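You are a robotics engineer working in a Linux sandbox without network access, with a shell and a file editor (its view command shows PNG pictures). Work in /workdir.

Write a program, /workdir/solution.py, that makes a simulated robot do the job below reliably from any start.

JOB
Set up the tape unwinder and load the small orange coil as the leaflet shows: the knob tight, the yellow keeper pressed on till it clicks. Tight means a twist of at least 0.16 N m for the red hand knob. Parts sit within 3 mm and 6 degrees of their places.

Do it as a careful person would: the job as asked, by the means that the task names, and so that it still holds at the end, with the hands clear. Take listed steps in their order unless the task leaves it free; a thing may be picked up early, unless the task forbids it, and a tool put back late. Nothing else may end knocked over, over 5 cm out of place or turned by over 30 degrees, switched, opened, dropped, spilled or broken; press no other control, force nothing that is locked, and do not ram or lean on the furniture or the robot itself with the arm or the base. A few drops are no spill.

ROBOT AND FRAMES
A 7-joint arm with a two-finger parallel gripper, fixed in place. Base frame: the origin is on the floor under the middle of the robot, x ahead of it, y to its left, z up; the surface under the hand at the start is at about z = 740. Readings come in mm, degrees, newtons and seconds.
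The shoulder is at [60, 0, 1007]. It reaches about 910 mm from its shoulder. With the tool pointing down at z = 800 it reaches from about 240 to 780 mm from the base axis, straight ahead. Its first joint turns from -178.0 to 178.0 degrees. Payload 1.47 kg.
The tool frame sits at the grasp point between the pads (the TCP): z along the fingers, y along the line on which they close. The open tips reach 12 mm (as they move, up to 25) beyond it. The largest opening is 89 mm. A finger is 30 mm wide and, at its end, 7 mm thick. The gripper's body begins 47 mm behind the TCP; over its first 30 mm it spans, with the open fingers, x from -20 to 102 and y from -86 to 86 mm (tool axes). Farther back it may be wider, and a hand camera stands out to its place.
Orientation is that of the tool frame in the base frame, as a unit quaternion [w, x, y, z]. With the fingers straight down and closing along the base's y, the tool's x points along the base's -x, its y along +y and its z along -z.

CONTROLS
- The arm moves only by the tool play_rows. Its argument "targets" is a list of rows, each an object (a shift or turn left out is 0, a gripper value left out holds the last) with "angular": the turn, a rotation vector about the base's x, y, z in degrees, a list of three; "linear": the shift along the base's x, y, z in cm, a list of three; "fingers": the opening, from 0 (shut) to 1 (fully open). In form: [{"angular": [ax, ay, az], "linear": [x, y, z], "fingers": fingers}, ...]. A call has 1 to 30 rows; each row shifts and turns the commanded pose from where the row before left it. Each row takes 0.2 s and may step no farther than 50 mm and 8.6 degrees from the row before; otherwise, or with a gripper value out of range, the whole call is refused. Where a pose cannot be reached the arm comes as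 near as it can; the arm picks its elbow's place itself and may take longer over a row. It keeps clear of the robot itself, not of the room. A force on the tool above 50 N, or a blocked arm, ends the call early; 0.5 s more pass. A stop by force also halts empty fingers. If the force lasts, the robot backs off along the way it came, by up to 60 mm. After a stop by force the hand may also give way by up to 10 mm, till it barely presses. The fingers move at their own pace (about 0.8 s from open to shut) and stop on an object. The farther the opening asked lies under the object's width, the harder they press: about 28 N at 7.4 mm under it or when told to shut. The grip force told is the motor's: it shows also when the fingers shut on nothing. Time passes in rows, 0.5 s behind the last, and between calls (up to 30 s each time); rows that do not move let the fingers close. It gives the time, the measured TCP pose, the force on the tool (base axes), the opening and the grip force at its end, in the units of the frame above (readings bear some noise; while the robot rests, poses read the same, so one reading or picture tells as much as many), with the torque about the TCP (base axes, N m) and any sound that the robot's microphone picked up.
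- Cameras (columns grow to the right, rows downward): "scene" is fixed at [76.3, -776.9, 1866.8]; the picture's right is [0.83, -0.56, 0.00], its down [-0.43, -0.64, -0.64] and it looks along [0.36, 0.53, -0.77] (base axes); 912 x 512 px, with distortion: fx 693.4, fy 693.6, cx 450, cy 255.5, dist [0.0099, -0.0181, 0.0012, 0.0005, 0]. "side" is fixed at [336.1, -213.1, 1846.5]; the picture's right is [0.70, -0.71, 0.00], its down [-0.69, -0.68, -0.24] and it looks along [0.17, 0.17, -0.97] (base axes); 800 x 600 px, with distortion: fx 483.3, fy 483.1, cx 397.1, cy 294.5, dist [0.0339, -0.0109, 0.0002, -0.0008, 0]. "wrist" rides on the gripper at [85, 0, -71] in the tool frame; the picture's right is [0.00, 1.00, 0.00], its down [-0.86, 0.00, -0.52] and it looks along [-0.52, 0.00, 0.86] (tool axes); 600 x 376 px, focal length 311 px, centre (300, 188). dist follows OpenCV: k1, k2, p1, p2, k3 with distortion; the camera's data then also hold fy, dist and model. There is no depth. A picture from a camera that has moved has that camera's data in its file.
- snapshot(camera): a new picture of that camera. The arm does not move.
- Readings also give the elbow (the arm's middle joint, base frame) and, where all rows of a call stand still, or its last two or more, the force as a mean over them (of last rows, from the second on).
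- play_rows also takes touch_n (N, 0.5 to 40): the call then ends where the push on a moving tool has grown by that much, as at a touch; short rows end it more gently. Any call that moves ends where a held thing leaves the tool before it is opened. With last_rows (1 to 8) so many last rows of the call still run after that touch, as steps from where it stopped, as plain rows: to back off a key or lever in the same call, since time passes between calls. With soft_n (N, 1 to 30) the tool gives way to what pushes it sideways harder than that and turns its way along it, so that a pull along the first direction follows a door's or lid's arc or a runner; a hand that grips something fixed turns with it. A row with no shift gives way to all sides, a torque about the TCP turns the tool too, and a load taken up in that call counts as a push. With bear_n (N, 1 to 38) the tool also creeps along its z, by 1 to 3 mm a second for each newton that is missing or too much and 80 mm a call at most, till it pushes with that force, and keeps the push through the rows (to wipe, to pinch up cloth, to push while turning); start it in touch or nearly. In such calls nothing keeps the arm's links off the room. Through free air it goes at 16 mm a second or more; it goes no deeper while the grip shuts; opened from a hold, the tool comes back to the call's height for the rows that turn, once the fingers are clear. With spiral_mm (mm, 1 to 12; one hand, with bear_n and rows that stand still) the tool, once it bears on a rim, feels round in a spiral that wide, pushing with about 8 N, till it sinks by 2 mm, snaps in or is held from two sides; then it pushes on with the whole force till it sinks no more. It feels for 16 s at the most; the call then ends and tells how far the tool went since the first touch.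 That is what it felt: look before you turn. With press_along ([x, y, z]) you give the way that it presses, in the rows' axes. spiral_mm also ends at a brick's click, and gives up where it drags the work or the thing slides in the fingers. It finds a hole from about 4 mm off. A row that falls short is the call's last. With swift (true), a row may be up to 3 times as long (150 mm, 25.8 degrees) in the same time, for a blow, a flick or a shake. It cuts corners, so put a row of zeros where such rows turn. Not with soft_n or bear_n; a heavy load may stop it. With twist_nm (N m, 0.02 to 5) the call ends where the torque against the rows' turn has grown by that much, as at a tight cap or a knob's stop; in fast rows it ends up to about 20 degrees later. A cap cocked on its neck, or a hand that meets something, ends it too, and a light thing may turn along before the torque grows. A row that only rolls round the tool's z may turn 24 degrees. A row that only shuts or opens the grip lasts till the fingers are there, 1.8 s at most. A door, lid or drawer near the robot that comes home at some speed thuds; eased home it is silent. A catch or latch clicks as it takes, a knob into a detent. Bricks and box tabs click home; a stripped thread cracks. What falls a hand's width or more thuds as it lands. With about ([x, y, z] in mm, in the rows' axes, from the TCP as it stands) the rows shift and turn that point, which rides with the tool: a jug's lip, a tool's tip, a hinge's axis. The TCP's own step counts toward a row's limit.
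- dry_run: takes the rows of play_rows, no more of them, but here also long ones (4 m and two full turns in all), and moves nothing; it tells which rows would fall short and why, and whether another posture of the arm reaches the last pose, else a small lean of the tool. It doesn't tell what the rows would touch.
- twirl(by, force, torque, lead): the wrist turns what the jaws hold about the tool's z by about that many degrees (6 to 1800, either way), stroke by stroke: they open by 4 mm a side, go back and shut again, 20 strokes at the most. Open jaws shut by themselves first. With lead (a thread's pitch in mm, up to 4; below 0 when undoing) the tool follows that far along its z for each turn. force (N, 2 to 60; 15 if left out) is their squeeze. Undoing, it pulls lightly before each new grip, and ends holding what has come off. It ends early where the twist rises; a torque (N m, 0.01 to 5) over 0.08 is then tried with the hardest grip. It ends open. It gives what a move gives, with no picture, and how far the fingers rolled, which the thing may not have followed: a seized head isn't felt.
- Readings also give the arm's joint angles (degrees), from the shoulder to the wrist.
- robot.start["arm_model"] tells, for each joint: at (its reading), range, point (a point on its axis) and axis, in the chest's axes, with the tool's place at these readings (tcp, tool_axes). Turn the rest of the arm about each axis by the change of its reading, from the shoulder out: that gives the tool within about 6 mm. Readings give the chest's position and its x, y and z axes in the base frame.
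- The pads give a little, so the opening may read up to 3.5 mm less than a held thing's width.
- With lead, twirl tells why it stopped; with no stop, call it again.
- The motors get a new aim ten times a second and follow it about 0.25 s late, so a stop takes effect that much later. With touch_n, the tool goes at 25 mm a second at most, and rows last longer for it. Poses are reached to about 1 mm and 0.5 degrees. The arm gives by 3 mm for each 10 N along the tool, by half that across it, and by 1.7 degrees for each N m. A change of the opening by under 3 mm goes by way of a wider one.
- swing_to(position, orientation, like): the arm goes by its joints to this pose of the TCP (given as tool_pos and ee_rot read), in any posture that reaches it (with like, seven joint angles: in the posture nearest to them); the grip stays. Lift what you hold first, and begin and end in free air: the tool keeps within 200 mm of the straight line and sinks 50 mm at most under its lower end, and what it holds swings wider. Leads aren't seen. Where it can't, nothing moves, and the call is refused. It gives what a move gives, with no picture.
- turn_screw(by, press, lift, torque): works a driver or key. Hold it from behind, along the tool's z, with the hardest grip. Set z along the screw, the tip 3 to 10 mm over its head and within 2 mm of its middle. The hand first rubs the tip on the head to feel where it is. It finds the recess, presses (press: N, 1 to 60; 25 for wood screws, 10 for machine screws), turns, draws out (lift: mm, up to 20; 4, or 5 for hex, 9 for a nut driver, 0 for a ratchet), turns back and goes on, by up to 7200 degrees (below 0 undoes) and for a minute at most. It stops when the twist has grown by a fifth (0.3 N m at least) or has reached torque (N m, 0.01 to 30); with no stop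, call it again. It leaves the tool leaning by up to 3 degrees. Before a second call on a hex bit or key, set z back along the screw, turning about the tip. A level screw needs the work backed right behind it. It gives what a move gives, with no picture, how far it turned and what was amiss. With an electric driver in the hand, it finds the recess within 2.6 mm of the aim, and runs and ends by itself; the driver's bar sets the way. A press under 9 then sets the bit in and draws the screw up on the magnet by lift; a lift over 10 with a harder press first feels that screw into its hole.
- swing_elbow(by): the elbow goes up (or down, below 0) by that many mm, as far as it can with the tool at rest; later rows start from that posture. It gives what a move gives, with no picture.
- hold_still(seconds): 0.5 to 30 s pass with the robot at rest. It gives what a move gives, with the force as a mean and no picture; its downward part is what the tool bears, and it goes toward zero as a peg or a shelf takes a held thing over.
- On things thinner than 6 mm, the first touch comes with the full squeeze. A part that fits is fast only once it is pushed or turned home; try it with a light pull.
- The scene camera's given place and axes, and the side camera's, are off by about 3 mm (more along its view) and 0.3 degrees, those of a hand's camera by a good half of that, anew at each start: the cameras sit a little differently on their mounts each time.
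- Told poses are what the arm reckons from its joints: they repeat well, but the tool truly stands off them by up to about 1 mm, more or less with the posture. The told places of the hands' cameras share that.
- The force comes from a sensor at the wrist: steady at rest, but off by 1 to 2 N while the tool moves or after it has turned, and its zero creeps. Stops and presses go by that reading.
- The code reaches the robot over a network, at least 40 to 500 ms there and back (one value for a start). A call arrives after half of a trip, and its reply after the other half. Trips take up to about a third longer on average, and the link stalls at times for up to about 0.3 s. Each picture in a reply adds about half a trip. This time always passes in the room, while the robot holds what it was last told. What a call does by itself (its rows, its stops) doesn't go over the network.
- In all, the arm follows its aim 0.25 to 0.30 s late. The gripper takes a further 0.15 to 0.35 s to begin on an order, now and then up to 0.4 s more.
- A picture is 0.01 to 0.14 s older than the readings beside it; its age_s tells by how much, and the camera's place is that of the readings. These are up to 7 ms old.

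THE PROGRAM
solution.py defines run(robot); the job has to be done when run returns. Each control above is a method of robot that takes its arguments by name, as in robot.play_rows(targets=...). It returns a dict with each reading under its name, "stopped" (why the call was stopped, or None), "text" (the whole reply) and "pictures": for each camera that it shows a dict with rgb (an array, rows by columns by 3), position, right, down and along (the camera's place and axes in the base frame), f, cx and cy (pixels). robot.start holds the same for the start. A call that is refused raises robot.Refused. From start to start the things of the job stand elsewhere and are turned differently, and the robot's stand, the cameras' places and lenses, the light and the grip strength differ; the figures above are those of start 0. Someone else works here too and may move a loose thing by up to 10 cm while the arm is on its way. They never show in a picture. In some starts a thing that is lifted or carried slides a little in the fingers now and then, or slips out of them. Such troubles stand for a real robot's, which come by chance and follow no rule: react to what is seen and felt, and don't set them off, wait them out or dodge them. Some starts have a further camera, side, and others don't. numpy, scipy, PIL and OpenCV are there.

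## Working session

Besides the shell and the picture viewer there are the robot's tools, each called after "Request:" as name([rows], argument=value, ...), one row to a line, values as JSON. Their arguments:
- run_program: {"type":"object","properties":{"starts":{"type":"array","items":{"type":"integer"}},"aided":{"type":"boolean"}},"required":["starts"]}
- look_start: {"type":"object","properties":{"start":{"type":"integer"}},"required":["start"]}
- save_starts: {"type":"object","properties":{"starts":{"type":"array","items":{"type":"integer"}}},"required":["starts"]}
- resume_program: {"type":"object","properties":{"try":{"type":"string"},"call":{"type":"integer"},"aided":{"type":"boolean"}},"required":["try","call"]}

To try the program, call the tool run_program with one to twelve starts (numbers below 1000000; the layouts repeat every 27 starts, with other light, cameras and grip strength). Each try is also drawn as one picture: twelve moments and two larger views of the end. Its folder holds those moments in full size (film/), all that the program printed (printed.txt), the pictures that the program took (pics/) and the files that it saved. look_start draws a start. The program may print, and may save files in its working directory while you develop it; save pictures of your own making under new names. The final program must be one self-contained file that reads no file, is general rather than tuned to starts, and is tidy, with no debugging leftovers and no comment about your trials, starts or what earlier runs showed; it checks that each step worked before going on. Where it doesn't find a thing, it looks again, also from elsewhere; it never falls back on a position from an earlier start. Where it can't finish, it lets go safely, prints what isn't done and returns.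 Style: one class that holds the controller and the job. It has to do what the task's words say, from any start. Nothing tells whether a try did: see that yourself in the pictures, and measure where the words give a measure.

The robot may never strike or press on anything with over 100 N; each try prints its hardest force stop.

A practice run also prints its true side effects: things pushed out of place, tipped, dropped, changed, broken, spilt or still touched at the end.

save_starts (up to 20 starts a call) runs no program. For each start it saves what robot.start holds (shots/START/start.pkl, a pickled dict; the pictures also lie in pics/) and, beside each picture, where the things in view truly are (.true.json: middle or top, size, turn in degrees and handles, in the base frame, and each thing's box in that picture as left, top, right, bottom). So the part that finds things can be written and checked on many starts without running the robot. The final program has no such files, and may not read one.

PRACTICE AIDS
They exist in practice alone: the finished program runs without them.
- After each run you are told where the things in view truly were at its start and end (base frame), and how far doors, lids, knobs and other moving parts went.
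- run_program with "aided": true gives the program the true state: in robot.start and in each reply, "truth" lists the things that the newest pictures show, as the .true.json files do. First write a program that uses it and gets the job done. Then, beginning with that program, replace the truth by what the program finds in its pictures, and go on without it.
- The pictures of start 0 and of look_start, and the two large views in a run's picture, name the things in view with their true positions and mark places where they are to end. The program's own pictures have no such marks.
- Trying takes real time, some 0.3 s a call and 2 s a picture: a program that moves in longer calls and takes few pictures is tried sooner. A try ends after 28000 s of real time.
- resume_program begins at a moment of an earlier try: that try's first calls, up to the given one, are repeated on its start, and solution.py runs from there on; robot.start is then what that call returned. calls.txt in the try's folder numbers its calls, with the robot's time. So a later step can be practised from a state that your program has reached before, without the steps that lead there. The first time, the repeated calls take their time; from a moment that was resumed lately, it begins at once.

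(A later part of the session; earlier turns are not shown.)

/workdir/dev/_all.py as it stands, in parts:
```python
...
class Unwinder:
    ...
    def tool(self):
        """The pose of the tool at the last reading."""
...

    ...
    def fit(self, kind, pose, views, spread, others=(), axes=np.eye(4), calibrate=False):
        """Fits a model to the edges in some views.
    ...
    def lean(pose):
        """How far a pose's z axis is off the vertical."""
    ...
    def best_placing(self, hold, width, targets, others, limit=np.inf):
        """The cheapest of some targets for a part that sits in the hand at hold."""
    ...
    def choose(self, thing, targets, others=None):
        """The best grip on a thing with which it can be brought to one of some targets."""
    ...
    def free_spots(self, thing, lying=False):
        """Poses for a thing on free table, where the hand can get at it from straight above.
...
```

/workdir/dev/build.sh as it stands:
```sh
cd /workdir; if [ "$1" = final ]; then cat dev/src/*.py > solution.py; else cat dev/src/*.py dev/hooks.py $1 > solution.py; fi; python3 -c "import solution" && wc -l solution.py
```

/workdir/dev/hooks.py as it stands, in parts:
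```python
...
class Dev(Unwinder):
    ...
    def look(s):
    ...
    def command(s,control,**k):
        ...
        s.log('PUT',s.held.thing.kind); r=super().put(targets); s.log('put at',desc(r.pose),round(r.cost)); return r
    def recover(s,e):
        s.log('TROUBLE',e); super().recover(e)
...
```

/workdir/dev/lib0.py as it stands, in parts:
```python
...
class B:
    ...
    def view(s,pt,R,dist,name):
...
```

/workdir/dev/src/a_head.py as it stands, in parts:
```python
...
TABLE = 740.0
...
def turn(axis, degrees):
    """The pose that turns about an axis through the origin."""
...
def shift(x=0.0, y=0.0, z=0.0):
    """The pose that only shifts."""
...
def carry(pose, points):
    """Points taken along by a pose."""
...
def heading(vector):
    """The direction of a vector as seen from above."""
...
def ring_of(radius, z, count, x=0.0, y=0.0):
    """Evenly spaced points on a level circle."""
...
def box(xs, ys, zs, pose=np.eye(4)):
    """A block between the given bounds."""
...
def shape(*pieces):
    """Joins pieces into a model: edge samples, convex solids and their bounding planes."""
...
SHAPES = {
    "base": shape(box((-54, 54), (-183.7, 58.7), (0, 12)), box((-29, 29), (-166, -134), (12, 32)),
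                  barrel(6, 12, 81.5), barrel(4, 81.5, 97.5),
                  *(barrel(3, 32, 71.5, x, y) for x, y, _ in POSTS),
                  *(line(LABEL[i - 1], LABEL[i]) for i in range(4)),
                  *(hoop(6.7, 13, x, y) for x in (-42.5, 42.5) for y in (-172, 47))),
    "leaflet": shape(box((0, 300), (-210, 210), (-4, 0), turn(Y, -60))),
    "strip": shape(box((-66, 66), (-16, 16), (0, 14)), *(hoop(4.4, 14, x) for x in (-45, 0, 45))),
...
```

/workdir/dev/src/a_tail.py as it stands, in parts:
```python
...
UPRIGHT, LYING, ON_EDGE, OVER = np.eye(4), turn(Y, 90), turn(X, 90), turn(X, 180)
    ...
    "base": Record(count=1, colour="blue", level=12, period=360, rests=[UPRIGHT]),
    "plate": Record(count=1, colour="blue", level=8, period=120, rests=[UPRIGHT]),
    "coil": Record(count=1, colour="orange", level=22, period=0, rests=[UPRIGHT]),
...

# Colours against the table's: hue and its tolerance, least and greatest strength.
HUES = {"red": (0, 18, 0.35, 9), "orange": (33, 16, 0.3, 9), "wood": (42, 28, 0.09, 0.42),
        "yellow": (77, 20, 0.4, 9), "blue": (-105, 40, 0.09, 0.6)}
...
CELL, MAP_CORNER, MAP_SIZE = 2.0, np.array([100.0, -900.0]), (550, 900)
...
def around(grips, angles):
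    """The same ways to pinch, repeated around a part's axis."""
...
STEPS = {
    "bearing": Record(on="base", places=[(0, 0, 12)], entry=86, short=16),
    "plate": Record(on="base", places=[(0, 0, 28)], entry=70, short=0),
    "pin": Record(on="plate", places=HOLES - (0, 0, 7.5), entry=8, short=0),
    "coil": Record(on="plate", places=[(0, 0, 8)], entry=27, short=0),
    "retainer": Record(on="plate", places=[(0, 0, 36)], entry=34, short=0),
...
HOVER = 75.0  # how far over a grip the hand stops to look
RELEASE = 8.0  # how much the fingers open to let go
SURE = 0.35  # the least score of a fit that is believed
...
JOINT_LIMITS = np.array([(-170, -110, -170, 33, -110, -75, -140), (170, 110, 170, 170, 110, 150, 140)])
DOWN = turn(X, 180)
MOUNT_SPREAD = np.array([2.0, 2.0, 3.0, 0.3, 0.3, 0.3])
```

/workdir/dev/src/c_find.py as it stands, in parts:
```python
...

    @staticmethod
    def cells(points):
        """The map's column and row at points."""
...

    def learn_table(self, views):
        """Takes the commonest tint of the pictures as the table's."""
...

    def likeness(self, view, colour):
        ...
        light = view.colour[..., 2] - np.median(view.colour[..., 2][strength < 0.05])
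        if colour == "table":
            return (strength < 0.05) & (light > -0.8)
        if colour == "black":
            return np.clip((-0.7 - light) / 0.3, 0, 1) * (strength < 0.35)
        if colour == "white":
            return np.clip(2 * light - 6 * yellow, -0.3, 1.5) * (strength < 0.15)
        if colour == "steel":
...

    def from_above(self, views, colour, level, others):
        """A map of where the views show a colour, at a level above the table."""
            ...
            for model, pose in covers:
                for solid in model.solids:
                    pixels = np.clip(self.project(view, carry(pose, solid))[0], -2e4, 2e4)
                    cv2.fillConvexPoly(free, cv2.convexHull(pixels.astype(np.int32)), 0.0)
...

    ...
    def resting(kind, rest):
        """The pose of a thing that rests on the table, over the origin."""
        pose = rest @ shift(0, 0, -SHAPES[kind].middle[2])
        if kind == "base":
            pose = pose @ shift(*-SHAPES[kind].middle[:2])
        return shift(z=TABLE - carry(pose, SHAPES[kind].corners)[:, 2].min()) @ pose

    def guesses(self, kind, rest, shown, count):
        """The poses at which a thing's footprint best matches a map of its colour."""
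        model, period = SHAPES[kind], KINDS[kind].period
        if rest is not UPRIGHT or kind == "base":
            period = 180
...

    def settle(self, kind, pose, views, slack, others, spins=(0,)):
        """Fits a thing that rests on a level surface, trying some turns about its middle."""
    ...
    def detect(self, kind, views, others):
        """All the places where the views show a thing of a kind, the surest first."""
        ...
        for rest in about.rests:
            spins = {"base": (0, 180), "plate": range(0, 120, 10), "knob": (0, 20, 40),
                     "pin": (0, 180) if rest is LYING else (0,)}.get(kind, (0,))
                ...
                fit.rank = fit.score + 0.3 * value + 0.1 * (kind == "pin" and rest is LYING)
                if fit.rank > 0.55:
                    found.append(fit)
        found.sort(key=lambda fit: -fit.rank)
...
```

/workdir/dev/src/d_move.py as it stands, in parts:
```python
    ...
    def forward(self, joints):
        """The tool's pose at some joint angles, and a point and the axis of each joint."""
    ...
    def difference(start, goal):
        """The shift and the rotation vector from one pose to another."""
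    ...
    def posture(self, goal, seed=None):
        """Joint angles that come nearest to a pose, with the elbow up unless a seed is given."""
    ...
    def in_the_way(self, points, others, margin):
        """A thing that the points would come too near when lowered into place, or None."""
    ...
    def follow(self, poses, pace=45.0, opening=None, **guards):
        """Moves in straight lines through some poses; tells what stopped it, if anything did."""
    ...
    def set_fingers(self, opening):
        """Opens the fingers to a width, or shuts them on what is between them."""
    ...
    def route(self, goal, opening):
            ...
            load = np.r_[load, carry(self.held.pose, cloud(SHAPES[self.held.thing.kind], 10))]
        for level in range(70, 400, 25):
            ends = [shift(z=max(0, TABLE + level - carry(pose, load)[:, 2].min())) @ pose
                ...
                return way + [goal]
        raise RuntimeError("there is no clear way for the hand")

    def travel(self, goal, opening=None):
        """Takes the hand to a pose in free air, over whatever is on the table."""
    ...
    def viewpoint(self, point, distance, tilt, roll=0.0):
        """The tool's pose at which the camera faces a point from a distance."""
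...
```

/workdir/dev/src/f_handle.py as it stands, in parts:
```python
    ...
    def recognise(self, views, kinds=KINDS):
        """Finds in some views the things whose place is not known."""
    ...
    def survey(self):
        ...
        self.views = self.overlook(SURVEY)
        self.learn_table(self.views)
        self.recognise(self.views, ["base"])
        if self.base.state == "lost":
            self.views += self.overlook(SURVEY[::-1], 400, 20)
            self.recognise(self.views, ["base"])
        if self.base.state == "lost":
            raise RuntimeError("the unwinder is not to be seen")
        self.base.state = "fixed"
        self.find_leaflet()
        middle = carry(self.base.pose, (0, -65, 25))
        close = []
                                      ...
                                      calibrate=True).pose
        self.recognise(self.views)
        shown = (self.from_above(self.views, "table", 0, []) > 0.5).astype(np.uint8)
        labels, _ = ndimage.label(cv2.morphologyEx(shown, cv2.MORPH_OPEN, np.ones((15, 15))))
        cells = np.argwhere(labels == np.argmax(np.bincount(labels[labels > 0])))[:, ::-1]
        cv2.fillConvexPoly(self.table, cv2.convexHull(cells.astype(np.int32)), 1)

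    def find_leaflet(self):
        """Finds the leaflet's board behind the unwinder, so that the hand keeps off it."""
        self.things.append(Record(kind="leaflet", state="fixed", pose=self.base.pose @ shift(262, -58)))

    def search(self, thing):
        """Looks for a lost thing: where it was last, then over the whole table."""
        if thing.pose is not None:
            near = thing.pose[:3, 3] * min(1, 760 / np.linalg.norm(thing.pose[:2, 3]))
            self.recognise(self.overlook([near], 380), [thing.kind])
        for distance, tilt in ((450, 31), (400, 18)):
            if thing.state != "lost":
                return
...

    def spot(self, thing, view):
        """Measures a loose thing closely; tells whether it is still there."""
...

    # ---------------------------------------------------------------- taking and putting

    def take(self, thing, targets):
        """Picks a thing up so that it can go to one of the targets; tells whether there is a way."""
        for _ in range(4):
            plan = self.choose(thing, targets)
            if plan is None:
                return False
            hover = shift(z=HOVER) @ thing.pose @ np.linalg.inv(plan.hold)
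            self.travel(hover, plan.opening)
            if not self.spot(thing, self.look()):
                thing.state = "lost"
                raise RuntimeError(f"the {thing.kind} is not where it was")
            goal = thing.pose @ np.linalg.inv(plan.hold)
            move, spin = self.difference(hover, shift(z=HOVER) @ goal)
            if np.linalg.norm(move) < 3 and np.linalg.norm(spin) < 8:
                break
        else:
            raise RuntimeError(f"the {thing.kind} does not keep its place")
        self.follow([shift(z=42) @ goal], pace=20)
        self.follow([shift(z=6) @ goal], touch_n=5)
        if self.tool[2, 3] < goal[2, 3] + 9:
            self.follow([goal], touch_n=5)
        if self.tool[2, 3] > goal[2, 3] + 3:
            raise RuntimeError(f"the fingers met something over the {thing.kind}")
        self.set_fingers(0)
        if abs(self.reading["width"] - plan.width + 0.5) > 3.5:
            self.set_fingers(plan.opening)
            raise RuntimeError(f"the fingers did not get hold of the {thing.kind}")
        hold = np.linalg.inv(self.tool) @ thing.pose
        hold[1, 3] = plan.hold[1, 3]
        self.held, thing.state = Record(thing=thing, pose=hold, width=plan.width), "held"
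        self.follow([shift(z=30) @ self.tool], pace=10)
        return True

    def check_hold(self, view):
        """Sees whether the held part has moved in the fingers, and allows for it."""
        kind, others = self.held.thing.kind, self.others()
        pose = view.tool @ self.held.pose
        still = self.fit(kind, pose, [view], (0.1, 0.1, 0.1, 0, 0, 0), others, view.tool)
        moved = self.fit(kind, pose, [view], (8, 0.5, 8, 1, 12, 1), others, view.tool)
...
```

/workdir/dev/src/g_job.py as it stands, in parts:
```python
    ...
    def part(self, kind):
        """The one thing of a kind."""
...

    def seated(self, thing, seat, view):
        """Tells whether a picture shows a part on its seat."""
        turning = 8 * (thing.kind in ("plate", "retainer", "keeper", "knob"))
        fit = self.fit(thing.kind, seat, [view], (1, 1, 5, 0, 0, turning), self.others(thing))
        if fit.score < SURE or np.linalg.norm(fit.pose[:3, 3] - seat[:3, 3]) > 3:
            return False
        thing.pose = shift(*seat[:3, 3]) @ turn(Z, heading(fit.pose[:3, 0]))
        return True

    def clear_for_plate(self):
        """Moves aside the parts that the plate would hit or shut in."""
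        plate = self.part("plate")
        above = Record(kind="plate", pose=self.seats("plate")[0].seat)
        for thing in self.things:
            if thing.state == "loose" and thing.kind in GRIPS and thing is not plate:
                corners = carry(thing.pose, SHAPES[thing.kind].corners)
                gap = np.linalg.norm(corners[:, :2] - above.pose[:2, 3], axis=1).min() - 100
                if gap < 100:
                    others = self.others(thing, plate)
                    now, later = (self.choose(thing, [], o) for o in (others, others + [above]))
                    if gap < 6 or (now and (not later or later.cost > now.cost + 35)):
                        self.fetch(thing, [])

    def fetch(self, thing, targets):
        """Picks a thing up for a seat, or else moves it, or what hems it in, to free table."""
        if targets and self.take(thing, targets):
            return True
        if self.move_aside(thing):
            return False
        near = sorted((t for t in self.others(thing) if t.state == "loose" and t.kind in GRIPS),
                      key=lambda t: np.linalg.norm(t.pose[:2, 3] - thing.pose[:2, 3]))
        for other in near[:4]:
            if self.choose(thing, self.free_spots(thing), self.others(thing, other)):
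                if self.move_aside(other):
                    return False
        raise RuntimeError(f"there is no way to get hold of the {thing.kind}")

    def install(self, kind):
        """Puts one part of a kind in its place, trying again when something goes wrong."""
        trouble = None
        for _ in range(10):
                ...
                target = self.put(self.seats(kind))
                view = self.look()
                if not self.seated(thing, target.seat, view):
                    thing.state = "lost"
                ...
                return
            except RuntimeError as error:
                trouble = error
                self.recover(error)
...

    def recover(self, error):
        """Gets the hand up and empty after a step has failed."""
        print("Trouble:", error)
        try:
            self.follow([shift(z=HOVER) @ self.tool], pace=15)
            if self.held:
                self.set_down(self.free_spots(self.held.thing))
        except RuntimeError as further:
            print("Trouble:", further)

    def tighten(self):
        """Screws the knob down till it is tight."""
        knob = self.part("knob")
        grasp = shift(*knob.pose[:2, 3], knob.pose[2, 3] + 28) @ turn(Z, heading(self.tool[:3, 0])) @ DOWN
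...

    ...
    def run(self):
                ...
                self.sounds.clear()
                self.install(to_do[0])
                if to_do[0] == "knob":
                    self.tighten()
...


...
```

View /workdir/dev/z.png

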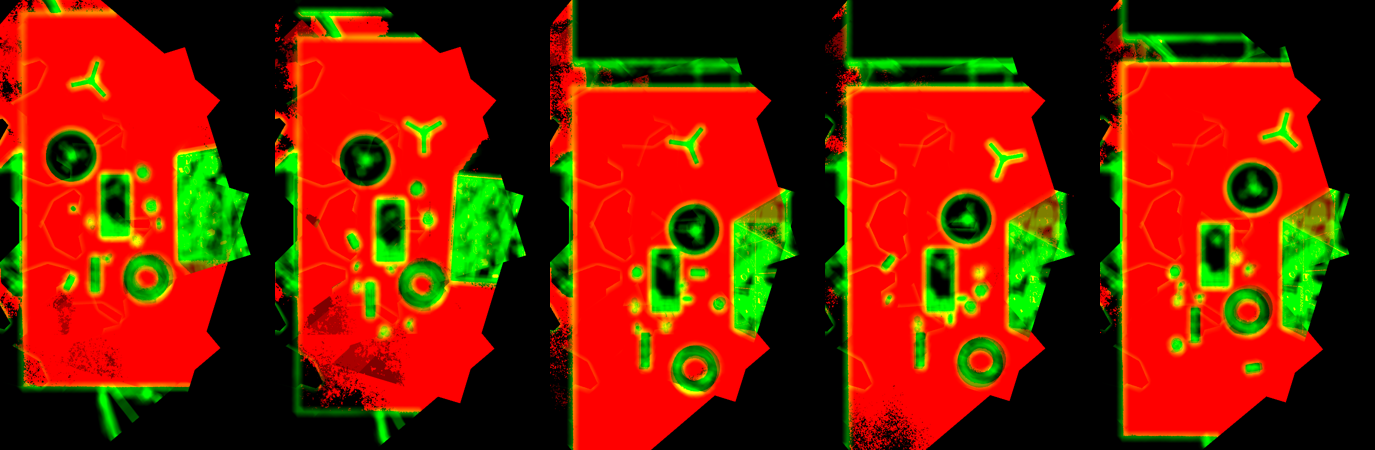

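```bash
cd /workdir/dev; python3 - <<'E'
p='src/a_tail.py'; s=open(p).read()
s=s.replace('''    "plate": Record(count=1, colour="blue"''','''    "leaflet": Record(count=1, colour="print", level=0, period=360, rests=[UPRIGHT]),
    "plate": Record(count=1, colour="blue"''')
open(p,'w').write(s)
p='src/c_find.py'; s=open(p).read()
s=s.replace('''        if colour == "black":''','''        if colour == "print":
            lines = np.hypot(*(slope[..., 0] for slope in view.slopes)) > 0.04
            return np.minimum(cv2.blur(4.0 * lines, (25, 25)), 1) - (strength < 0.05)
        if colour == "black":''')
s=s.replace('''        pose = rest @ shift(0, 0, -SHAPES[kind].middle[2])
        if kind == "base":
            pose = pose @ shift(*-SHAPES[kind].middle[:2])
''','''        pose = rest @ shift(*-SHAPES[kind].middle * (1 if kind in FIXED else Z))
''')
s=s.replace('if rest is not UPRIGHT or kind == "base":','if rest is not UPRIGHT or kind in FIXED:')
s=s.replace('spins = {"base": (0, 180), "plate"','spins = {"base": (0, 180), "leaflet": (0, 180), "plate"')
open(p,'w').write(s)
p='src/a_tail.py'; s=open(p).read()
s=s.replace('''
# Colours against''','''FIXED = ("base", "leaflet")

# Colours against''')
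open(p,'w').write(s)
E
cat > t_leaf.py <<'E'
from v import *
ims=[]
for run in ['013_start9','014_start0','014_start2','014_start6']:
    u=mk(int(run.split('start')[1]))
    u.mount=pickle.load(open(f'/workdir/runs/{run}/v12.pkl','rb'))['extra']['mount']
    vs=[load(u,run,f'v{i:02d}') for i in range(7)]; u.learn_table(vs)
    tr=[t for v in vs for t in v.truth if 'leaf' in t['name']][0]; a=np.radians(tr['yaw']+90); print(run,'front',np.array(tr['centre'][:2])-96.5*np.array([np.cos(a),np.sin(a)]),tr['yaw']+90)
    t=time.time(); g=u.guesses('leaflet',UPRIGHT,u.from_above(vs,'print',0,[]),3); print([(round(a,2),desc(b)) for a,b in g])
    for ang in (58,60,62,64):
        SHAPES['leaflet']=shape(box((0, 297), (-210, 210), (-3, 0), turn(Y, -ang)))
        print(ang,[(desc(f.pose),round(f.score,2),round(f.rank,2)) for f in u.detect('leaflet',vs,[])])
    print(time.time()-t)
E
python3 t_leaf.py
```

```text
013_start9 front [808.51  67.32] 1.0
[(0.86, '(791.3,104.0,742.0) yaw 0.0 tilt 0.0'), (0.63, '(502.4,-7.3,742.0) yaw 10.0 tilt 0.0'), (0.54, '(420.7,169.2,742.0) yaw 50.0 tilt 0.0')]
58 []
60 []
62 []
64 []
2.3674495220184326
014_start0 front [812.74 -11.27] -4.0
[(0.76, '(803.6,-34.0,741.3) yaw 0.0 tilt 0.0'), (0.68, '(508.6,-95.5,741.3) yaw 10.0 tilt 0.0'), (0.56, '(376.0,831.6,741.3) yaw 90.0 tilt 0.0')]
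58 [('(805.7,-20.6,741.6) yaw -3.8 tilt 0.0', 0.6, 0.84)]
60 [('(805.7,-20.4,741.5) yaw -3.8 tilt 0.0', 0.59, 0.83)]
62 [('(382.5,833.7,741.4) yaw 89.8 tilt 0.0', 0.77, 0.95), ('(805.7,-20.6,741.4) yaw -3.8 tilt 0.0', 0.55, 0.79)]
64 [('(813.2,-22.3,741.3) yaw -3.8 tilt 0.0', 0.75, 0.97), ('(376.6,833.8,741.3) yaw 89.8 tilt 0.0', 0.73, 0.9)]
2.0916635990142822
014_start2 front [ 832.5 -200. ] 0.0
[(0.81, '(821.6,-230.0,741.3) yaw 0.0 tilt 0.0'), (0.63, '(491.6,-160.0,741.3) yaw 0.0 tilt 0.0'), (0.52, '(77.6,-78.0,741.3) yaw 0.0 tilt 0.0')]
58 []
60 []
62 [('(831.0,-219.8,741.4) yaw -1.3 tilt 0.0', 0.33, 0.59)]
64 []
2.085606336593628
014_start6 front [ 827.5 -191. ] 0.0
[(0.81, '(815.6,-224.0,741.3) yaw 0.0 tilt 0.0'), (0.68, '(378.0,-966.4,741.3) yaw 90.0 tilt 0.0'), (0.61, '(607.4,-199.5,741.3) yaw 170.0 tilt 0.0')]
58 [('(821.2,-207.4,741.6) yaw -5.0 tilt 0.0', 0.33, 0.6)]
60 []
62 []
64 []
2.0135810375213623
```

```bash
cd /workdir/dev; python3 - <<'E'
p='src/c_find.py'; s=open(p).read()
s=s.replace('''            for solid in model.solids:
                spots = np.rint(''','''            for solid in (s for s in model.solids if s[:, 2].max() < 100):
                spots = np.rint(''')
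open(p,'w').write(s)
E
cat > t_leaf.py <<'E'
from v import *
ims=[]
for run in ['013_start9','014_start0','014_start2','014_start6']:
    u=mk(int(run.split('start')[1]))
    u.mount=pickle.load(open(f'/workdir/runs/{run}/v12.pkl','rb'))['extra']['mount']
    vs=[load(u,run,f'v{i:02d}') for i in range(7)]; u.learn_table(vs)
    tr=[t for v in vs for t in v.truth if 'leaf' in t['name']][0]; a=np.radians(tr['yaw']+90); fr=np.array(tr['centre'][:2])-96.5*np.array([np.cos(a),np.sin(a)]); print(run,'front',fr,tr['yaw']+90)
    for ang in (60,62,64,66):
        SHAPES['leaflet']=shape(box((0, 297), (-210, 210), (-3, 0), turn(Y, -ang)),Record(solids=box((0, 60), (-210, 210), (-3, 0), turn(Y, -ang)).solids))
        if ang==60: g=u.guesses('leaflet',UPRIGHT,u.from_above(vs,'print',0,[]),2); print([(round(a,2),desc(b)) for a,b in g])
        f=u.settle('leaflet',g[0][1],vs,14,[],(0,180)); f2=u.settle('leaflet',shift(*fr,742)@turn(Z,tr['yaw']+90),vs,2,[])
        print(ang,desc(f.pose),round(f.score,2),'| true start',desc(f2.pose),round(f2.score,2))
E
python3 t_leaf.py
```

```text
013_start9 front [808.51  67.32] 1.0
[(0.62, '(152.5,88.0,741.5) yaw 0.0 tilt 0.0'), (0.58, '(810.5,90.0,741.5) yaw 0.0 tilt 0.0')]
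60 (162.5,77.0,741.5) yaw -0.0 tilt 0.0 0.19 | true start (808.1,68.8,742.0) yaw 0.6 tilt 0.0 0.84
62 (162.5,79.0,741.5) yaw -0.6 tilt 0.0 0.2 | true start (808.2,68.0,742.0) yaw 0.6 tilt 0.0 0.85
64 (161.0,80.4,741.5) yaw -1.0 tilt 0.0 0.18 | true start (808.3,67.3,742.0) yaw 0.7 tilt 0.0 0.77
66 (158.8,66.5,741.5) yaw 6.4 tilt 0.0 0.13 | true start (808.3,66.8,742.0) yaw 0.7 tilt 0.0 0.68
014_start0 front [812.74 -11.27] -4.0
[(0.57, '(156.5,-72.0,741.5) yaw 0.0 tilt 0.0'), (0.55, '(806.5,-34.0,741.5) yaw 0.0 tilt 0.0')]
60 (162.5,-74.5,741.5) yaw 0.2 tilt 0.0 0.13 | true start (813.7,-12.7,742.0) yaw -3.7 tilt 0.0 0.95
62 (162.7,-77.5,741.5) yaw -0.0 tilt 0.0 0.14 | true start (813.7,-12.7,742.0) yaw -3.7 tilt 0.0 0.95
64 (162.4,-78.1,741.5) yaw -0.0 tilt 0.0 0.14 | true start (813.7,-12.7,742.0) yaw -3.7 tilt 0.0 0.95
66 (148.7,-66.8,741.5) yaw -1.9 tilt 0.0 0.16 | true start (813.7,-12.6,742.0) yaw -3.7 tilt 0.0 0.93
014_start2 front [ 832.5 -200. ] 0.0
[(0.57, '(154.5,74.0,741.5) yaw 0.0 tilt 0.0'), (0.56, '(836.5,-198.0,741.5) yaw 0.0 tilt 0.0')]
60 (162.8,76.9,741.5) yaw 0.4 tilt 0.0 0.22 | true start (833.2,-200.5,742.0) yaw 0.4 tilt 0.0 0.71
62 (162.7,78.2,741.5) yaw 0.4 tilt 0.0 0.24 | true start (833.7,-200.1,742.0) yaw 0.0 tilt 0.0 0.71
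64 (161.2,79.0,741.5) yaw -0.4 tilt 0.0 0.21 | true start (833.8,-200.0,742.0) yaw 0.2 tilt 0.0 0.61
66 (149.9,69.1,741.5) yaw 2.0 tilt 0.0 0.22 | true start (833.8,-200.3,742.0) yaw 0.2 tilt 0.0 0.62
014_start6 front [ 827.5 -191. ] 0.0
[(0.75, '(458.0,640.5,741.5) yaw 90.0 tilt 0.0'), (0.67, '(664.0,640.5,741.5) yaw 90.0 tilt 0.0')]
60 (460.6,649.2,741.5) yaw 90.1 tilt 0.0 0.55 | true start (826.4,-192.1,742.0) yaw -0.2 tilt 0.0 0.73
62 (451.4,649.1,741.5) yaw 90.1 tilt 0.0 0.52 | true start (827.2,-191.4,742.0) yaw -0.4 tilt 0.0 0.65
64 (453.9,649.1,741.5) yaw 90.0 tilt 0.0 0.5 | true start (827.3,-191.2,742.0) yaw -0.2 tilt 0.0 0.54
66 (452.7,649.0,741.5) yaw 90.1 tilt 0.0 0.53 | true start (827.3,-191.7,742.0) yaw -0.2 tilt 0.0 0.54
```

```bash
cd /workdir/dev; python3 - <<'E'
p='src/c_find.py'; s=open(p).read()
s=s.replace('for solid in (s for s in model.solids if s[:, 2].max() < 100):','for solid in model.solids:')
s=s.replace('return np.minimum(cv2.blur(4.0 * lines, (25, 25)), 1) - (strength < 0.05)','return cv2.blur(4.0 * lines, (25, 25)).clip(0, 1)')
s=s.replace('''        pose = rest @ shift(*-SHAPES[kind].middle * (1 if kind in FIXED else Z))
''','''        pose = rest @ shift(*-SHAPES[kind].middle * (1 if kind == "base" else Z))
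''').replace('or kind in FIXED:','or kind == "base":').replace(' "leaflet": (0, 180),','')
s=s.replace('''    @staticmethod
    def resting(''','''    def patch(self, colour):
        """Points all over the largest patch of a colour that the first views show."""
        shown = (self.from_above(self.views, colour, 0, []) > 0.4).astype(np.uint8)
        labels, count = ndimage.label(cv2.morphologyEx(shown, cv2.MORPH_OPEN, np.ones((15, 15))))
        if not count:
            raise RuntimeError(f"no {colour} is to be seen")
        cells = np.argwhere(labels == np.argmax(np.bincount(labels[labels > 0])))
        return MAP_CORNER + CELL * cells[:, ::-1]

    @staticmethod
    def resting(''')
open(p,'w').write(s)
p='src/a_tail.py'; s=open(p).read()
s=s.replace('''    "leaflet": Record(count=1, colour="print", level=0, period=360, rests=[UPRIGHT]),
''','').replace('FIXED = ("base", "leaflet")\n','')
open(p,'w').write(s)
p='src/a_head.py'; s=open(p).read()
s=s.replace('box((0, 300), (-210, 210), (-4, 0), turn(Y, -60))','box((0, 300), (-210, 210), (-3, 0), turn(Y, -61))')
open(p,'w').write(s)
p='src/f_handle.py'; s=open(p).read()
a=s.index('        self.recognise(self.views)\n        shown =')
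b=s.index('    def search(')
s=s[:a]+'''        self.recognise(self.views)

    def find_leaflet(self):
        """Finds the leaflet's board by the edge on which it stands, so that the hand keeps off it."""
        points, guesses = self.patch("print"), []
        for yaw in range(-40, 41, 2):
            ahead, along = (points @ turn(Z, yaw)[:2, :2]).T
            front = np.percentile(ahead, 1)
            foot = along[ahead < front + 20]
            guesses.append((len(foot), yaw, front, np.median(foot)))
        _, yaw, front, middle = max(guesses)
        pose = turn(Z, yaw) @ shift(front + 8, middle, TABLE + 1.5)
        for spread in ((12, 30, 0, 0, 0, 3), (5, 5, 0, 0, 0, 1)):
            pose = self.fit("leaflet", pose, self.views, spread).pose
        self.things.append(Record(kind="leaflet", state="fixed", pose=pose))

'''+s[b:]
s=s.replace('''        self.learn_table(self.views)
        self.recognise(self.views, ["base"])
''','''        self.learn_table(self.views)
        cv2.fillConvexPoly(self.table, cv2.convexHull(self.cells(self.patch("table"))), 1)
        self.find_leaflet()
        self.recognise(self.views, ["base"])
''').replace('''        self.base.state = "fixed"
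        self.find_leaflet()
''','''        self.base.state = "fixed"
''')
open(p,'w').write(s)
E
cat > t_leaf.py <<'E'
from v import *
ims=[]
for run in sorted(r.split('/')[-1] for r in glob.glob('/workdir/runs/'+sys.argv[1]+'*')):
    u=mk(int(run.split('start')[1]))
    vs=[load(u,run,f'v{i:02d}') for i in range(7)]; u.learn_table(vs); u.views=vs
    tr=[t for v in vs for t in v.truth if 'leaf' in t['name']][0]; a=np.radians(tr['yaw']+90); fr=np.array(tr['centre'][:2])-96.5*np.array([np.cos(a),np.sin(a)])
    u.find_leaflet(); p=u.things[-1].pose; t=u.patch('table'); print(run,p[:2,3]-fr,round(heading(p[:3,0])-tr['yaw']-90,1),'table',t.min(0),t.max(0))
E
python3 t_leaf.py '01[34]'
```

```text
013_start9 [-0.55  0.82] -0.5 table [ 100. -648.] [994. 882.]
014_start0 [-309.36  -28.01] 4.5 table [ 138. -746.] [968. 834.]
014_start16 [0.06 1.1 ] 0.2 table [ 180. -858.] [1036.  558.]
014_start2 [  0.95 -11.92] -0.0 table [ 100. -900.] [1038.  604.]
014_start6 [-2.73 -1.7 ] -0.4 table [ 116. -844.] [1034.  664.]
```

```bash
cd /workdir/dev; python3 - <<'E'
p='src/c_find.py'; s=open(p).read()
s=s.replace('''        if colour == "table":
            return (strength < 0.05) & (light > -0.8)
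        if colour == "print":
            lines = np.hypot(*(slope[..., 0] for slope in view.slopes)) > 0.04
            return cv2.blur(4.0 * lines, (25, 25)).clip(0, 1)
''','''        if colour in ("table", "print"):
            lines = np.hypot(*(slope[..., 0] for slope in view.slopes)) > 0.04
            busy = cv2.blur(4.0 * lines, (25, 25)).clip(0, 1)
            return busy if colour == "print" else (strength < 0.07) & (light > -0.8) & (busy < 0.2)
''').replace('np.ones((15, 15))))\n        if not count','np.ones((41, 41))))\n        if not count')
open(p,'w').write(s)
E
python3 t_leaf.py '01[34]'
```

```text
013_start9 [ -0.39 -10.25] -0.4 table [ 208. -632.] [980. 198.]
014_start0 [ 1.09 -0.19] 0.2 table [ 206. -730.] [954. 732.]
014_start16 [  0.48 102.2 ] 0.1 table [ 208. -900.] [940. 532.]
014_start2 [  1.27 130.01] -0.1 table [ 208. -900.] [1018.  528.]
014_start6 [ -2.2  100.26] -0.5 table [ 206. -826.] [944. 626.]
```

```bash
cd /workdir/dev; python3 - <<'E'
p='src/c_find.py'; s=open(p).read()
a=s.index('    def patch('); b=s.index('    @staticmethod\n    def resting(')
s=s[:a]+s[b:]
s=s.replace('''            return busy if colour == "print" else (strength < 0.07) & (light > -0.8) & (busy < 0.2)''','''            bare = (strength < 0.06) & (light > -0.8) & (busy < 0.2)
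            return bare if colour == "table" else busy - bare''')
open(p,'w').write(s)
p='src/f_handle.py'; s=open(p).read()
a=s.index('    def find_leaflet('); b=s.index('    def search(')
s=s[:a]+'''    def find_table(self):
        """Maps the table's top: the outline of the largest bare patch."""
        bare = (self.from_above(self.views, "table", 0, []) > 0.5).astype(np.uint8)
        labels, _ = ndimage.label(cv2.morphologyEx(bare, cv2.MORPH_OPEN, np.ones((9, 9))))
        cells = np.argwhere(labels == np.argmax(np.bincount(labels[labels > 0], minlength=1)))
        cv2.fillConvexPoly(self.table, cv2.convexHull(cells[:, ::-1].astype(np.int32)), 1)

    def find_leaflet(self):
        """Finds the leaflet's board, the largest printed patch, so that the hand keeps off it."""
        printed = self.from_above(self.views, "print", 0, [])
        layers = np.where(self.table, printed, np.minimum(printed, 0)).astype(np.float32)
        places = MAP_CORNER + CELL * np.argwhere(printed > 0)[:, ::-1]
'''+s[b:]
a=s.index('        layers = np.where'); b=s.index('    def search(')
s=s[:a]+'''        scores = [(cv2.filter2D(printed, -1, self.stamp(turn(Z, yaw))), yaw) for yaw in range(-30, 31, 3)]

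'''+s[b:]
open('/tmp/f_try.py','w').write(s)
E
cat > t_leaf.py <<'E'
from v import *
ims=[]
for run in sorted(r.split('/')[-1] for r in glob.glob('/workdir/runs/'+sys.argv[1]+'*')):
    u=mk(int(run.split('start')[1]))
    vs=[load(u,run,f'v{i:02d}') for i in range(7)]; u.learn_table(vs); u.views=vs
    tr=[t for v in vs for t in v.truth if 'leaf' in t['name']][0]; a=np.radians(tr['yaw']+90); fr=np.array(tr['centre'][:2])-96.5*np.array([np.cos(a),np.sin(a)])
    pr=u.from_above(vs,'print',0,[])
    ahead,along=np.mgrid[-115:116,-115:116][::-1]*CELL; best=[]
    for yaw in range(-30,31,3):
        x,y=np.moveaxis(np.dstack([ahead,along])@turn(Z,yaw)[:2,:2],2,0)
        inside=(x>0)&(x<70)&(abs(y)<215); around=(x>-25)&(x<40)&(abs(y)<240)&~inside
        _,val,_,at=cv2.minMaxLoc(cv2.filter2D(pr,-1,inside/inside.sum()-0.5*around/around.sum())); best.append((val,yaw,at))
    val,yaw,at=max(best); pose=shift(*MAP_CORNER+CELL*np.array(at),TABLE+1.5)@turn(Z,yaw); o=[round(val,2),pose[:2,3]-fr]
    for spread in ((15,35,0,0,0,3),(5,5,0,0,0,1)):
        f=u.fit('leaflet',pose,vs,spread); pose=f.pose
    bare = (u.from_above(vs, "table", 0, []) > 0.5).astype(np.uint8)
    labels, _ = ndimage.label(cv2.morphologyEx(bare, cv2.MORPH_OPEN, np.ones((9, 9))))
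    t = MAP_CORNER+CELL*np.argwhere(labels == np.argmax(np.bincount(labels[labels > 0], minlength=1)))[:,::-1]
    print(run,o,pose[:2,3]-fr,round(heading(pose[:3,0])-tr['yaw']-90,1),round(f.score,2),'table',t.min(0),t.max(0))
E
python3 t_leaf.py '01[34]'
```

```text
013_start9 [1.29, array([-18.51,  14.68])] [-0.54  9.12] -0.4 0.72 table [ 208. -632.] [1002.  180.]
014_start0 [1.19, array([-14.74,  15.27])] [ 1.11 -0.19] 0.2 0.85 table [ 206. -736.] [974. 732.]
014_start16 [1.21, array([-18.5,   2. ])] [0.06 1.1 ] 0.2 0.62 table [ 206. -900.] [1010.  534.]
014_start2 [1.22, array([-16.5,   6. ])] [  0.95 -11.89] -0.0 0.67 table [ 208. -900.] [1010.  532.]
014_start6 [1.23, array([-21.5, -19. ])] [-2.73 -1.7 ] -0.5 0.76 table [ 208. -316.] [1004.  626.]
```

```bash
cd /workdir/dev; python3 - <<'E'
p='src/f_handle.py'; s=open(p).read()
a=s.index('    def find_leaflet('); b=s.index('    def search(')
s=s[:a]+'''    def find_table(self):
        """Maps the table's top: the outline of the bare patches around the unwinder."""
        bare = (self.from_above(self.views, "table", 0, []) > 0.5).astype(np.uint8)
        labels, _ = ndimage.label(cv2.morphologyEx(bare, cv2.MORPH_OPEN, np.ones((9, 9))))
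        column, row = self.cells(carry(self.base.pose, ring_of(220, 0, 60, y=-60))).T
        around = labels[row.clip(0, MAP_SIZE[1] - 1), column.clip(0, MAP_SIZE[0] - 1)]
        cells = np.argwhere(np.isin(labels, around) & (labels > 0))[:, ::-1]
        if not len(cells):
            raise RuntimeError("the table is not to be seen")
        cv2.fillConvexPoly(self.table, cv2.convexHull(cells.astype(np.int32)), 1)

    def find_leaflet(self):
        """Finds the leaflet's board by the edge on which it stands, so that the hand keeps off it."""
        printed = self.from_above(self.views, "print", 0, [])
        offsets, matches = CELL * np.dstack(np.mgrid[-130:131, -130:131][::-1]), []
        for yaw in range(-30, 31, 3):
            ahead, along = np.moveaxis(offsets @ turn(Z, yaw)[:2, :2], 2, 0)
            inside = (np.abs(ahead - 17) < 35) & (np.abs(along) < 215)
            around = (np.abs(ahead + 10) < 32) & (np.abs(along) < 240) & ~inside
            match = cv2.filter2D(printed, -1, inside / inside.sum() - 0.5 * around / around.sum())
            matches.append((*cv2.minMaxLoc(match)[1::2], yaw))
        _, cell, yaw = max(matches)
        pose = shift(*MAP_CORNER + CELL * np.array(cell), TABLE + 1.5) @ turn(Z, yaw)
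        for spread in ((12, 35, 0, 0, 0, 3), (5, 12, 0, 0, 0, 1)):
            pose = self.fit("leaflet", pose, self.views, spread).pose
        self.things.append(Record(kind="leaflet", state="fixed", pose=pose))

'''+s[b:]
s=s.replace('''        cv2.fillConvexPoly(self.table, cv2.convexHull(self.cells(self.patch("table"))), 1)
        self.find_leaflet()
''','').replace('''        self.base.state = "fixed"
''','''        self.base.state = "fixed"
        self.find_table()
        self.find_leaflet()
''')
a=s.index('    # ---------------------------------------------------------------- taking and putting')
s=s[:a]+'''    # ---------------------------------------------------------------- taking and putting

    def grasp(self, thing, targets):
        """Gets hold of a thing so that it can go to one of the targets; tells whether there is a way."""
        for _ in range(4):
            plan = self.choose(thing, targets)
            if plan is None:
                return False
            hover = shift(z=HOVER) @ thing.pose @ np.linalg.inv(plan.hold)
            self.travel(hover, plan.opening)
            if thing.state == "loose" and not self.spot(thing, self.look()):
                thing.state = "lost"
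                raise RuntimeError(f"the {thing.kind} is not where it was")
            goal = thing.pose @ np.linalg.inv(plan.hold)
            move, spin = self.difference(hover, shift(z=HOVER) @ goal)
            if np.linalg.norm(move) < 3 and np.linalg.norm(spin) < 8:
                break
        else:
            raise RuntimeError(f"the {thing.kind} does not keep its place")
        self.follow([shift(z=42) @ goal], pace=20)
        self.follow([shift(z=6) @ goal], touch_n=5)
        if self.tool[2, 3] < goal[2, 3] + 9:
            self.follow([goal], touch_n=5)
        if self.tool[2, 3] > goal[2, 3] + 3:
            raise RuntimeError(f"the fingers met something over the {thing.kind}")
        self.set_fingers(0)
        if abs(self.reading["width"] - plan.width + 0.5) > 3.5:
            self.set_fingers(plan.opening)
            raise RuntimeError(f"the fingers did not get hold of the {thing.kind}")
        hold = np.linalg.inv(self.tool) @ thing.pose
        hold[1, 3] = plan.hold[1, 3]
        origin = Record(pose=thing.pose, cost=300, lean=90, entry=0)
        self.held, thing.state = Record(thing=thing, pose=hold, width=plan.width, origin=origin), "held"
        return True

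    def take(self, thing, targets):
        """Picks a thing up so that it can go to one of the targets; tells whether there is a way."""
        if not self.grasp(thing, targets):
            return False
        self.follow([shift(z=30) @ self.tool], pace=10)
        return True

    def check_hold(self, view):
        """Sees whether the held part has moved in the fingers, and allows for it."""
        kind, others = self.held.thing.kind, self.others()
        pose = view.tool @ self.held.pose
        axes = turn(Z, heading(view.tool[:3, 1]) - 90)
        still = self.fit(kind, pose, [view], (0.1, 0.1, 0.1, 0, 0, 0), others, axes)
        moved = self.fit(kind, pose, [view], (1, 0.5, 9, 0.5, 10, 1), others, axes)
        if moved.score < 0.55:
            moved = max(moved, self.fit(kind, pose, [view], (8, 0.5, 8, 1, 12, 4), others, axes),
                        key=lambda fit: fit.score)
        if moved.score > max(still.score + 0.12, SURE):
            self.held.pose = np.linalg.inv(view.tool) @ moved.pose

    def put(self, targets):
        """Lowers the held part onto the best of some targets and lets go of it."""
        thing, width = self.held.thing, self.held.width
        target = self.best_placing(self.held.pose, width, targets, self.others())
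        if target is None:
            raise RuntimeError(f"the {thing.kind} cannot be brought to its place")
        self.travel(shift(z=target.entry + 14) @ target.pose @ np.linalg.inv(self.held.pose))
        self.check_hold(self.look())
        goal = target.pose @ np.linalg.inv(self.held.pose)
        self.follow([shift(z=target.entry + 12) @ goal])
        self.follow([shift(z=target.entry + 4) @ goal], pace=5, touch_n=4)
        if target.entry:
            self.insert(goal)
        else:
            self.follow([shift(z=-5) @ goal], touch_n=3)
        if thing.kind == "keeper" and target.entry:
            self.press_home()
        thing.pose = self.tool @ self.held.pose
        self.let_go(width + RELEASE)
        return target

    def insert(self, goal):
        """Lowers the held part onto its seat, feeling for the way where it meets a rim."""
        def gap():
            return ((self.tool - goal) @ self.held.pose)[:3, 3]

        for radius in (3, 4, 5, 0):
            for push in (3, 6):
                self.follow([shift(z=-1.5) @ goal], touch_n=push)
                if gap()[2] < 3.5:
                    return
            if not radius:
                break
            rim = gap()[2]
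            self.command("play_rows", targets=[{}] * 3, bear_n=5, spiral_mm=radius, press_along=[0, 0, -1])
            if gap()[2] < 3.5:
                return
            if gap()[2] < rim - 2:
                goal = shift(*gap()[:2]) @ goal
                self.follow([shift(z=gap()[2] + 0.5) @ goal])
            else:
                self.follow([shift(z=4) @ self.tool, shift(z=rim + 4) @ goal])
        raise RuntimeError(f"the {self.held.thing.kind} does not go into its place")

    def let_go(self, opening):
        """Opens the fingers and draws the hand straight up."""
        if self.held:
            self.held.thing.state, self.held = "loose", None
        self.set_fingers(opening)
        self.follow([shift(z=30) @ self.tool], pace=10)
        self.follow([shift(z=HOVER - 30) @ self.tool], pace=25)

    def move_aside(self, thing):
        """Moves a thing to free table, upright if it can; tells whether there is a way to."""
        for lying in (False, True) if self.lean(thing.pose) > 45 else (False,):
            spots = self.free_spots(thing, lying)
            if spots and self.take(thing, spots):
                self.set_down(spots)
                return True
        return False

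    def set_down(self, spots):
        """Stands the held thing on one of some free spots, or else back where it came from."""
        thing = self.held.thing
        pose = self.put(spots + [self.held.origin]).pose
        thing.pose = shift(*(thing.pose - pose)[:2, 3]) @ pose
        if not self.spot(thing, self.look()):
            thing.state = "lost"
'''
open(p,'w').write(s)

p='src/c_find.py'; s=open(p).read()
s=s.replace('''                if fit.rank > 0.55:
''','''                if fit.rank > 0.55 and (kind == "base" or self.on_table(fit.pose[:3, 3])):
''').replace('''    def learn_table(''','''    def on_table(self, point):
        """Tells whether a point lies over the table."""
        column, row = self.cells(point)
        return 0 <= column < MAP_SIZE[0] and 0 <= row < MAP_SIZE[1] and self.table[row, column] > 0

    def learn_table(''')
open(p,'w').write(s)

p='src/d_move.py'; s=open(p).read()
a=s.index('        for level in range(70, 400, 25):'); b=s.index('        raise RuntimeError("there is no clear way')
s=s[:a]+'''        for level, arch in ROUTES:
            ends = [shift(z=max(0, TABLE + level - carry(pose, load)[:, 2].min())) @ pose
                    for pose in (start, goal)]
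            first, last = self.posture(ends[0], joints).joints, self.posture(ends[1]).joints
            fold = arch * (FOLDED - (first + last) / 2) * (0, 1, 0, 1, 1, 1, 0)
            span = (np.abs(last - first) + 2 * np.abs(fold)).max()
            count = int(max(np.linalg.norm(self.difference(*ends)[0]) / 28, span / 5.2)) + 2
            shares = 0.5 - 0.5 * np.cos(np.pi * np.arange(count + 1) / count)
            way = [self.forward(first + share * (last - first) + np.sin(np.pi * share) * fold)[0]
                   for share in shares]
            sweep = (carry(pose, load) for pose in way)
            if all(points[:, 2].min() > TABLE + 45 and not self.in_the_way(points, others, 16)
                   for points in sweep):
                return way + [goal]
'''+s[b:]
open(p,'w').write(s)
p='src/a_tail.py'; s=open(p).read()
s=s.replace('DOWN = turn(X, 180)','''FOLDED = np.array([0, -5, 0, 105, 0, 75, 0])

# Ways across the table, the best first: their height and how far the arm folds up between the ends.
ROUTES = sorted(itertools.product(range(70, 330, 25), (0, 0.25, 0.5, 1)), key=lambda r: r[0] + 240 * r[1])
DOWN = turn(X, 180)''')
open(p,'w').write(s)

p='src/g_job.py'; s=open(p).read()
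a=s.index('    def seated('); b=s.index('    def clear_for_plate(')
s=s[:a]+'''    def seated(self, thing, seat, view):
        """Tells whether a picture shows a part on its seat, and notes how it is turned there."""
        others = self.others(thing)
        if thing.kind == "pin":
            fit, axis = self.fit("pin", seat, [view], (6, 6, 0, 0, 0, 0), others), self.base.pose[:3, 3]
            if fit.score > SURE:
                seat = self.turn_plate(heading(fit.pose[:3, 3] - axis) - heading(seat[:3, 3] - axis)) @ seat
        turning = 12 * (thing.kind in ("plate", "retainer", "keeper", "knob"))
        fit = self.fit(thing.kind, seat, [view], (1, 1, 5, 0, 0, turning), others)
        if fit.score < SURE or np.linalg.norm(fit.pose[:3, 3] - seat[:3, 3]) > 3:
            return False
        thing.pose = shift(*seat[:3, 3]) @ turn(Z, heading(fit.pose[:3, 0]))
        return True

    def turn_plate(self, angle):
        """Notes that the plate has turned on its bearing with all that it carries; gives the turn."""
        step = self.base.pose @ turn(Z, angle) @ np.linalg.inv(self.base.pose)
        for thing in self.things:
            if thing.state == "placed" and "plate" in (thing.kind, STEPS[thing.kind].on):
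                thing.pose = step @ thing.pose
        return step

    def confirm(self, thing, seat):
        """Looks whether a part is on its seat: from where the hand is, then from two more sides."""
        for roll in (None, 50, -50):
            if roll:
                self.travel(self.viewpoint(seat[:3, 3], 230, 10, roll), 89)
            if self.seated(thing, seat, self.look()):
                thing.state = "placed"
                return True
        return False

    def square_up(self, thing):
        """Turns the plate or the retainer by its hub till it points as the leaflet shows."""
        for _ in range(2):
            origin = self.part(STEPS[thing.kind].on).pose
            off = (heading(thing.pose[:3, 0]) - heading(origin[:3, 0]) + 60) % 120 - 60
            seat = thing.pose @ turn(Z, -off)
            if abs(off) < 2.5 or not self.grasp(thing, [Record(pose=seat, cost=0, lean=22)]):
                return
            self.follow([shift(z=0.5) @ seat @ np.linalg.inv(self.held.pose)])
            self.let_go(self.held.width + RELEASE)
            thing.state = "placed"
            if thing.kind == "plate":
                self.turn_plate(-off)
                pin = self.part("pin")
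                self.confirm(pin, pin.pose)
            else:
                self.confirm(thing, seat)

'''+s[b:]
a=s.index('                view = self.look()\n                if not self.seated'); b=s.index('            except RuntimeError as error:\n                trouble')
s=s[:a]+'''                if not self.confirm(thing, target.seat):
                    thing.state = "lost"
                    raise RuntimeError(f"the {kind} is not seen in its place")
                return
'''+s[b:]
a=s.index('    def recover('); b=s.index('    def tighten(')
s=s[:a]+'''    def recover(self, error):
        """Gets the hand up and empty after a step has failed."""
        print("Trouble:", error)
        try:
            self.follow([shift(z=HOVER) @ self.tool], pace=15)
            if self.held:
                self.set_down(self.free_spots(self.held.thing))
        except RuntimeError as further:
            print("Trouble:", further)
            if self.held:
                raise

'''+s[b:]
s=s.replace('''                self.install(to_do[0])
''','''                if to_do[0] in ("coil", "knob"):
                    self.square_up(self.part("plate" if to_do[0] == "coil" else "retainer"))
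                self.install(to_do[0])
''')
open(p,'w').write(s)
E
sed -i 's/^    def recover(s,e):/    def square_up(s,t):\n        s.log("SQUARE",t.kind,desc(t.pose)); super().square_up(t)\n    def recover(s,e):/' hooks.py
cat > t_leaf.py <<'E'
from v import *
for run in sorted(r.split('/')[-1] for r in glob.glob('/workdir/runs/'+sys.argv[1]+'*')):
    u=mk(int(run.split('start')[1]))
    vs=[load(u,run,f'v{i:02d}') for i in range(7)]; u.learn_table(vs); u.views=vs
    tr=[t for v in vs for t in v.truth if 'leaf' in t['name']][0]; a=np.radians(tr['yaw']+90); fr=np.array(tr['centre'][:2])-96.5*np.array([np.cos(a),np.sin(a)])
    u.recognise(vs,['base']); u.find_table(); u.find_leaflet(); p=u.things[-1].pose; t=MAP_CORNER+CELL*np.argwhere(u.table)[:,::-1]; print(run,p[:2,3]-fr,round(heading(p[:3,0])-tr['yaw']-90,1),'table',t.min(0),t.max(0))
E
python3 t_leaf.py '01[34]'; sh build.sh
```

```text
013_start9 [-0.55  0.83] -0.5 table [ 204. -632.] [1002.  832.]
014_start0 [ 1.1  -0.19] 0.2 table [ 206. -736.] [974. 732.]
014_start16 [0.06 1.1 ] 0.2 table [ 206. -900.] [1010.  534.]
014_start2 [ 0.88 -2.03] -0.1 table [ 208. -900.] [1010.  532.]
014_start6 [-2.73 -1.7 ] -0.4 table [ 206. -830.] [1004.  626.]
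1307 solution.py
```

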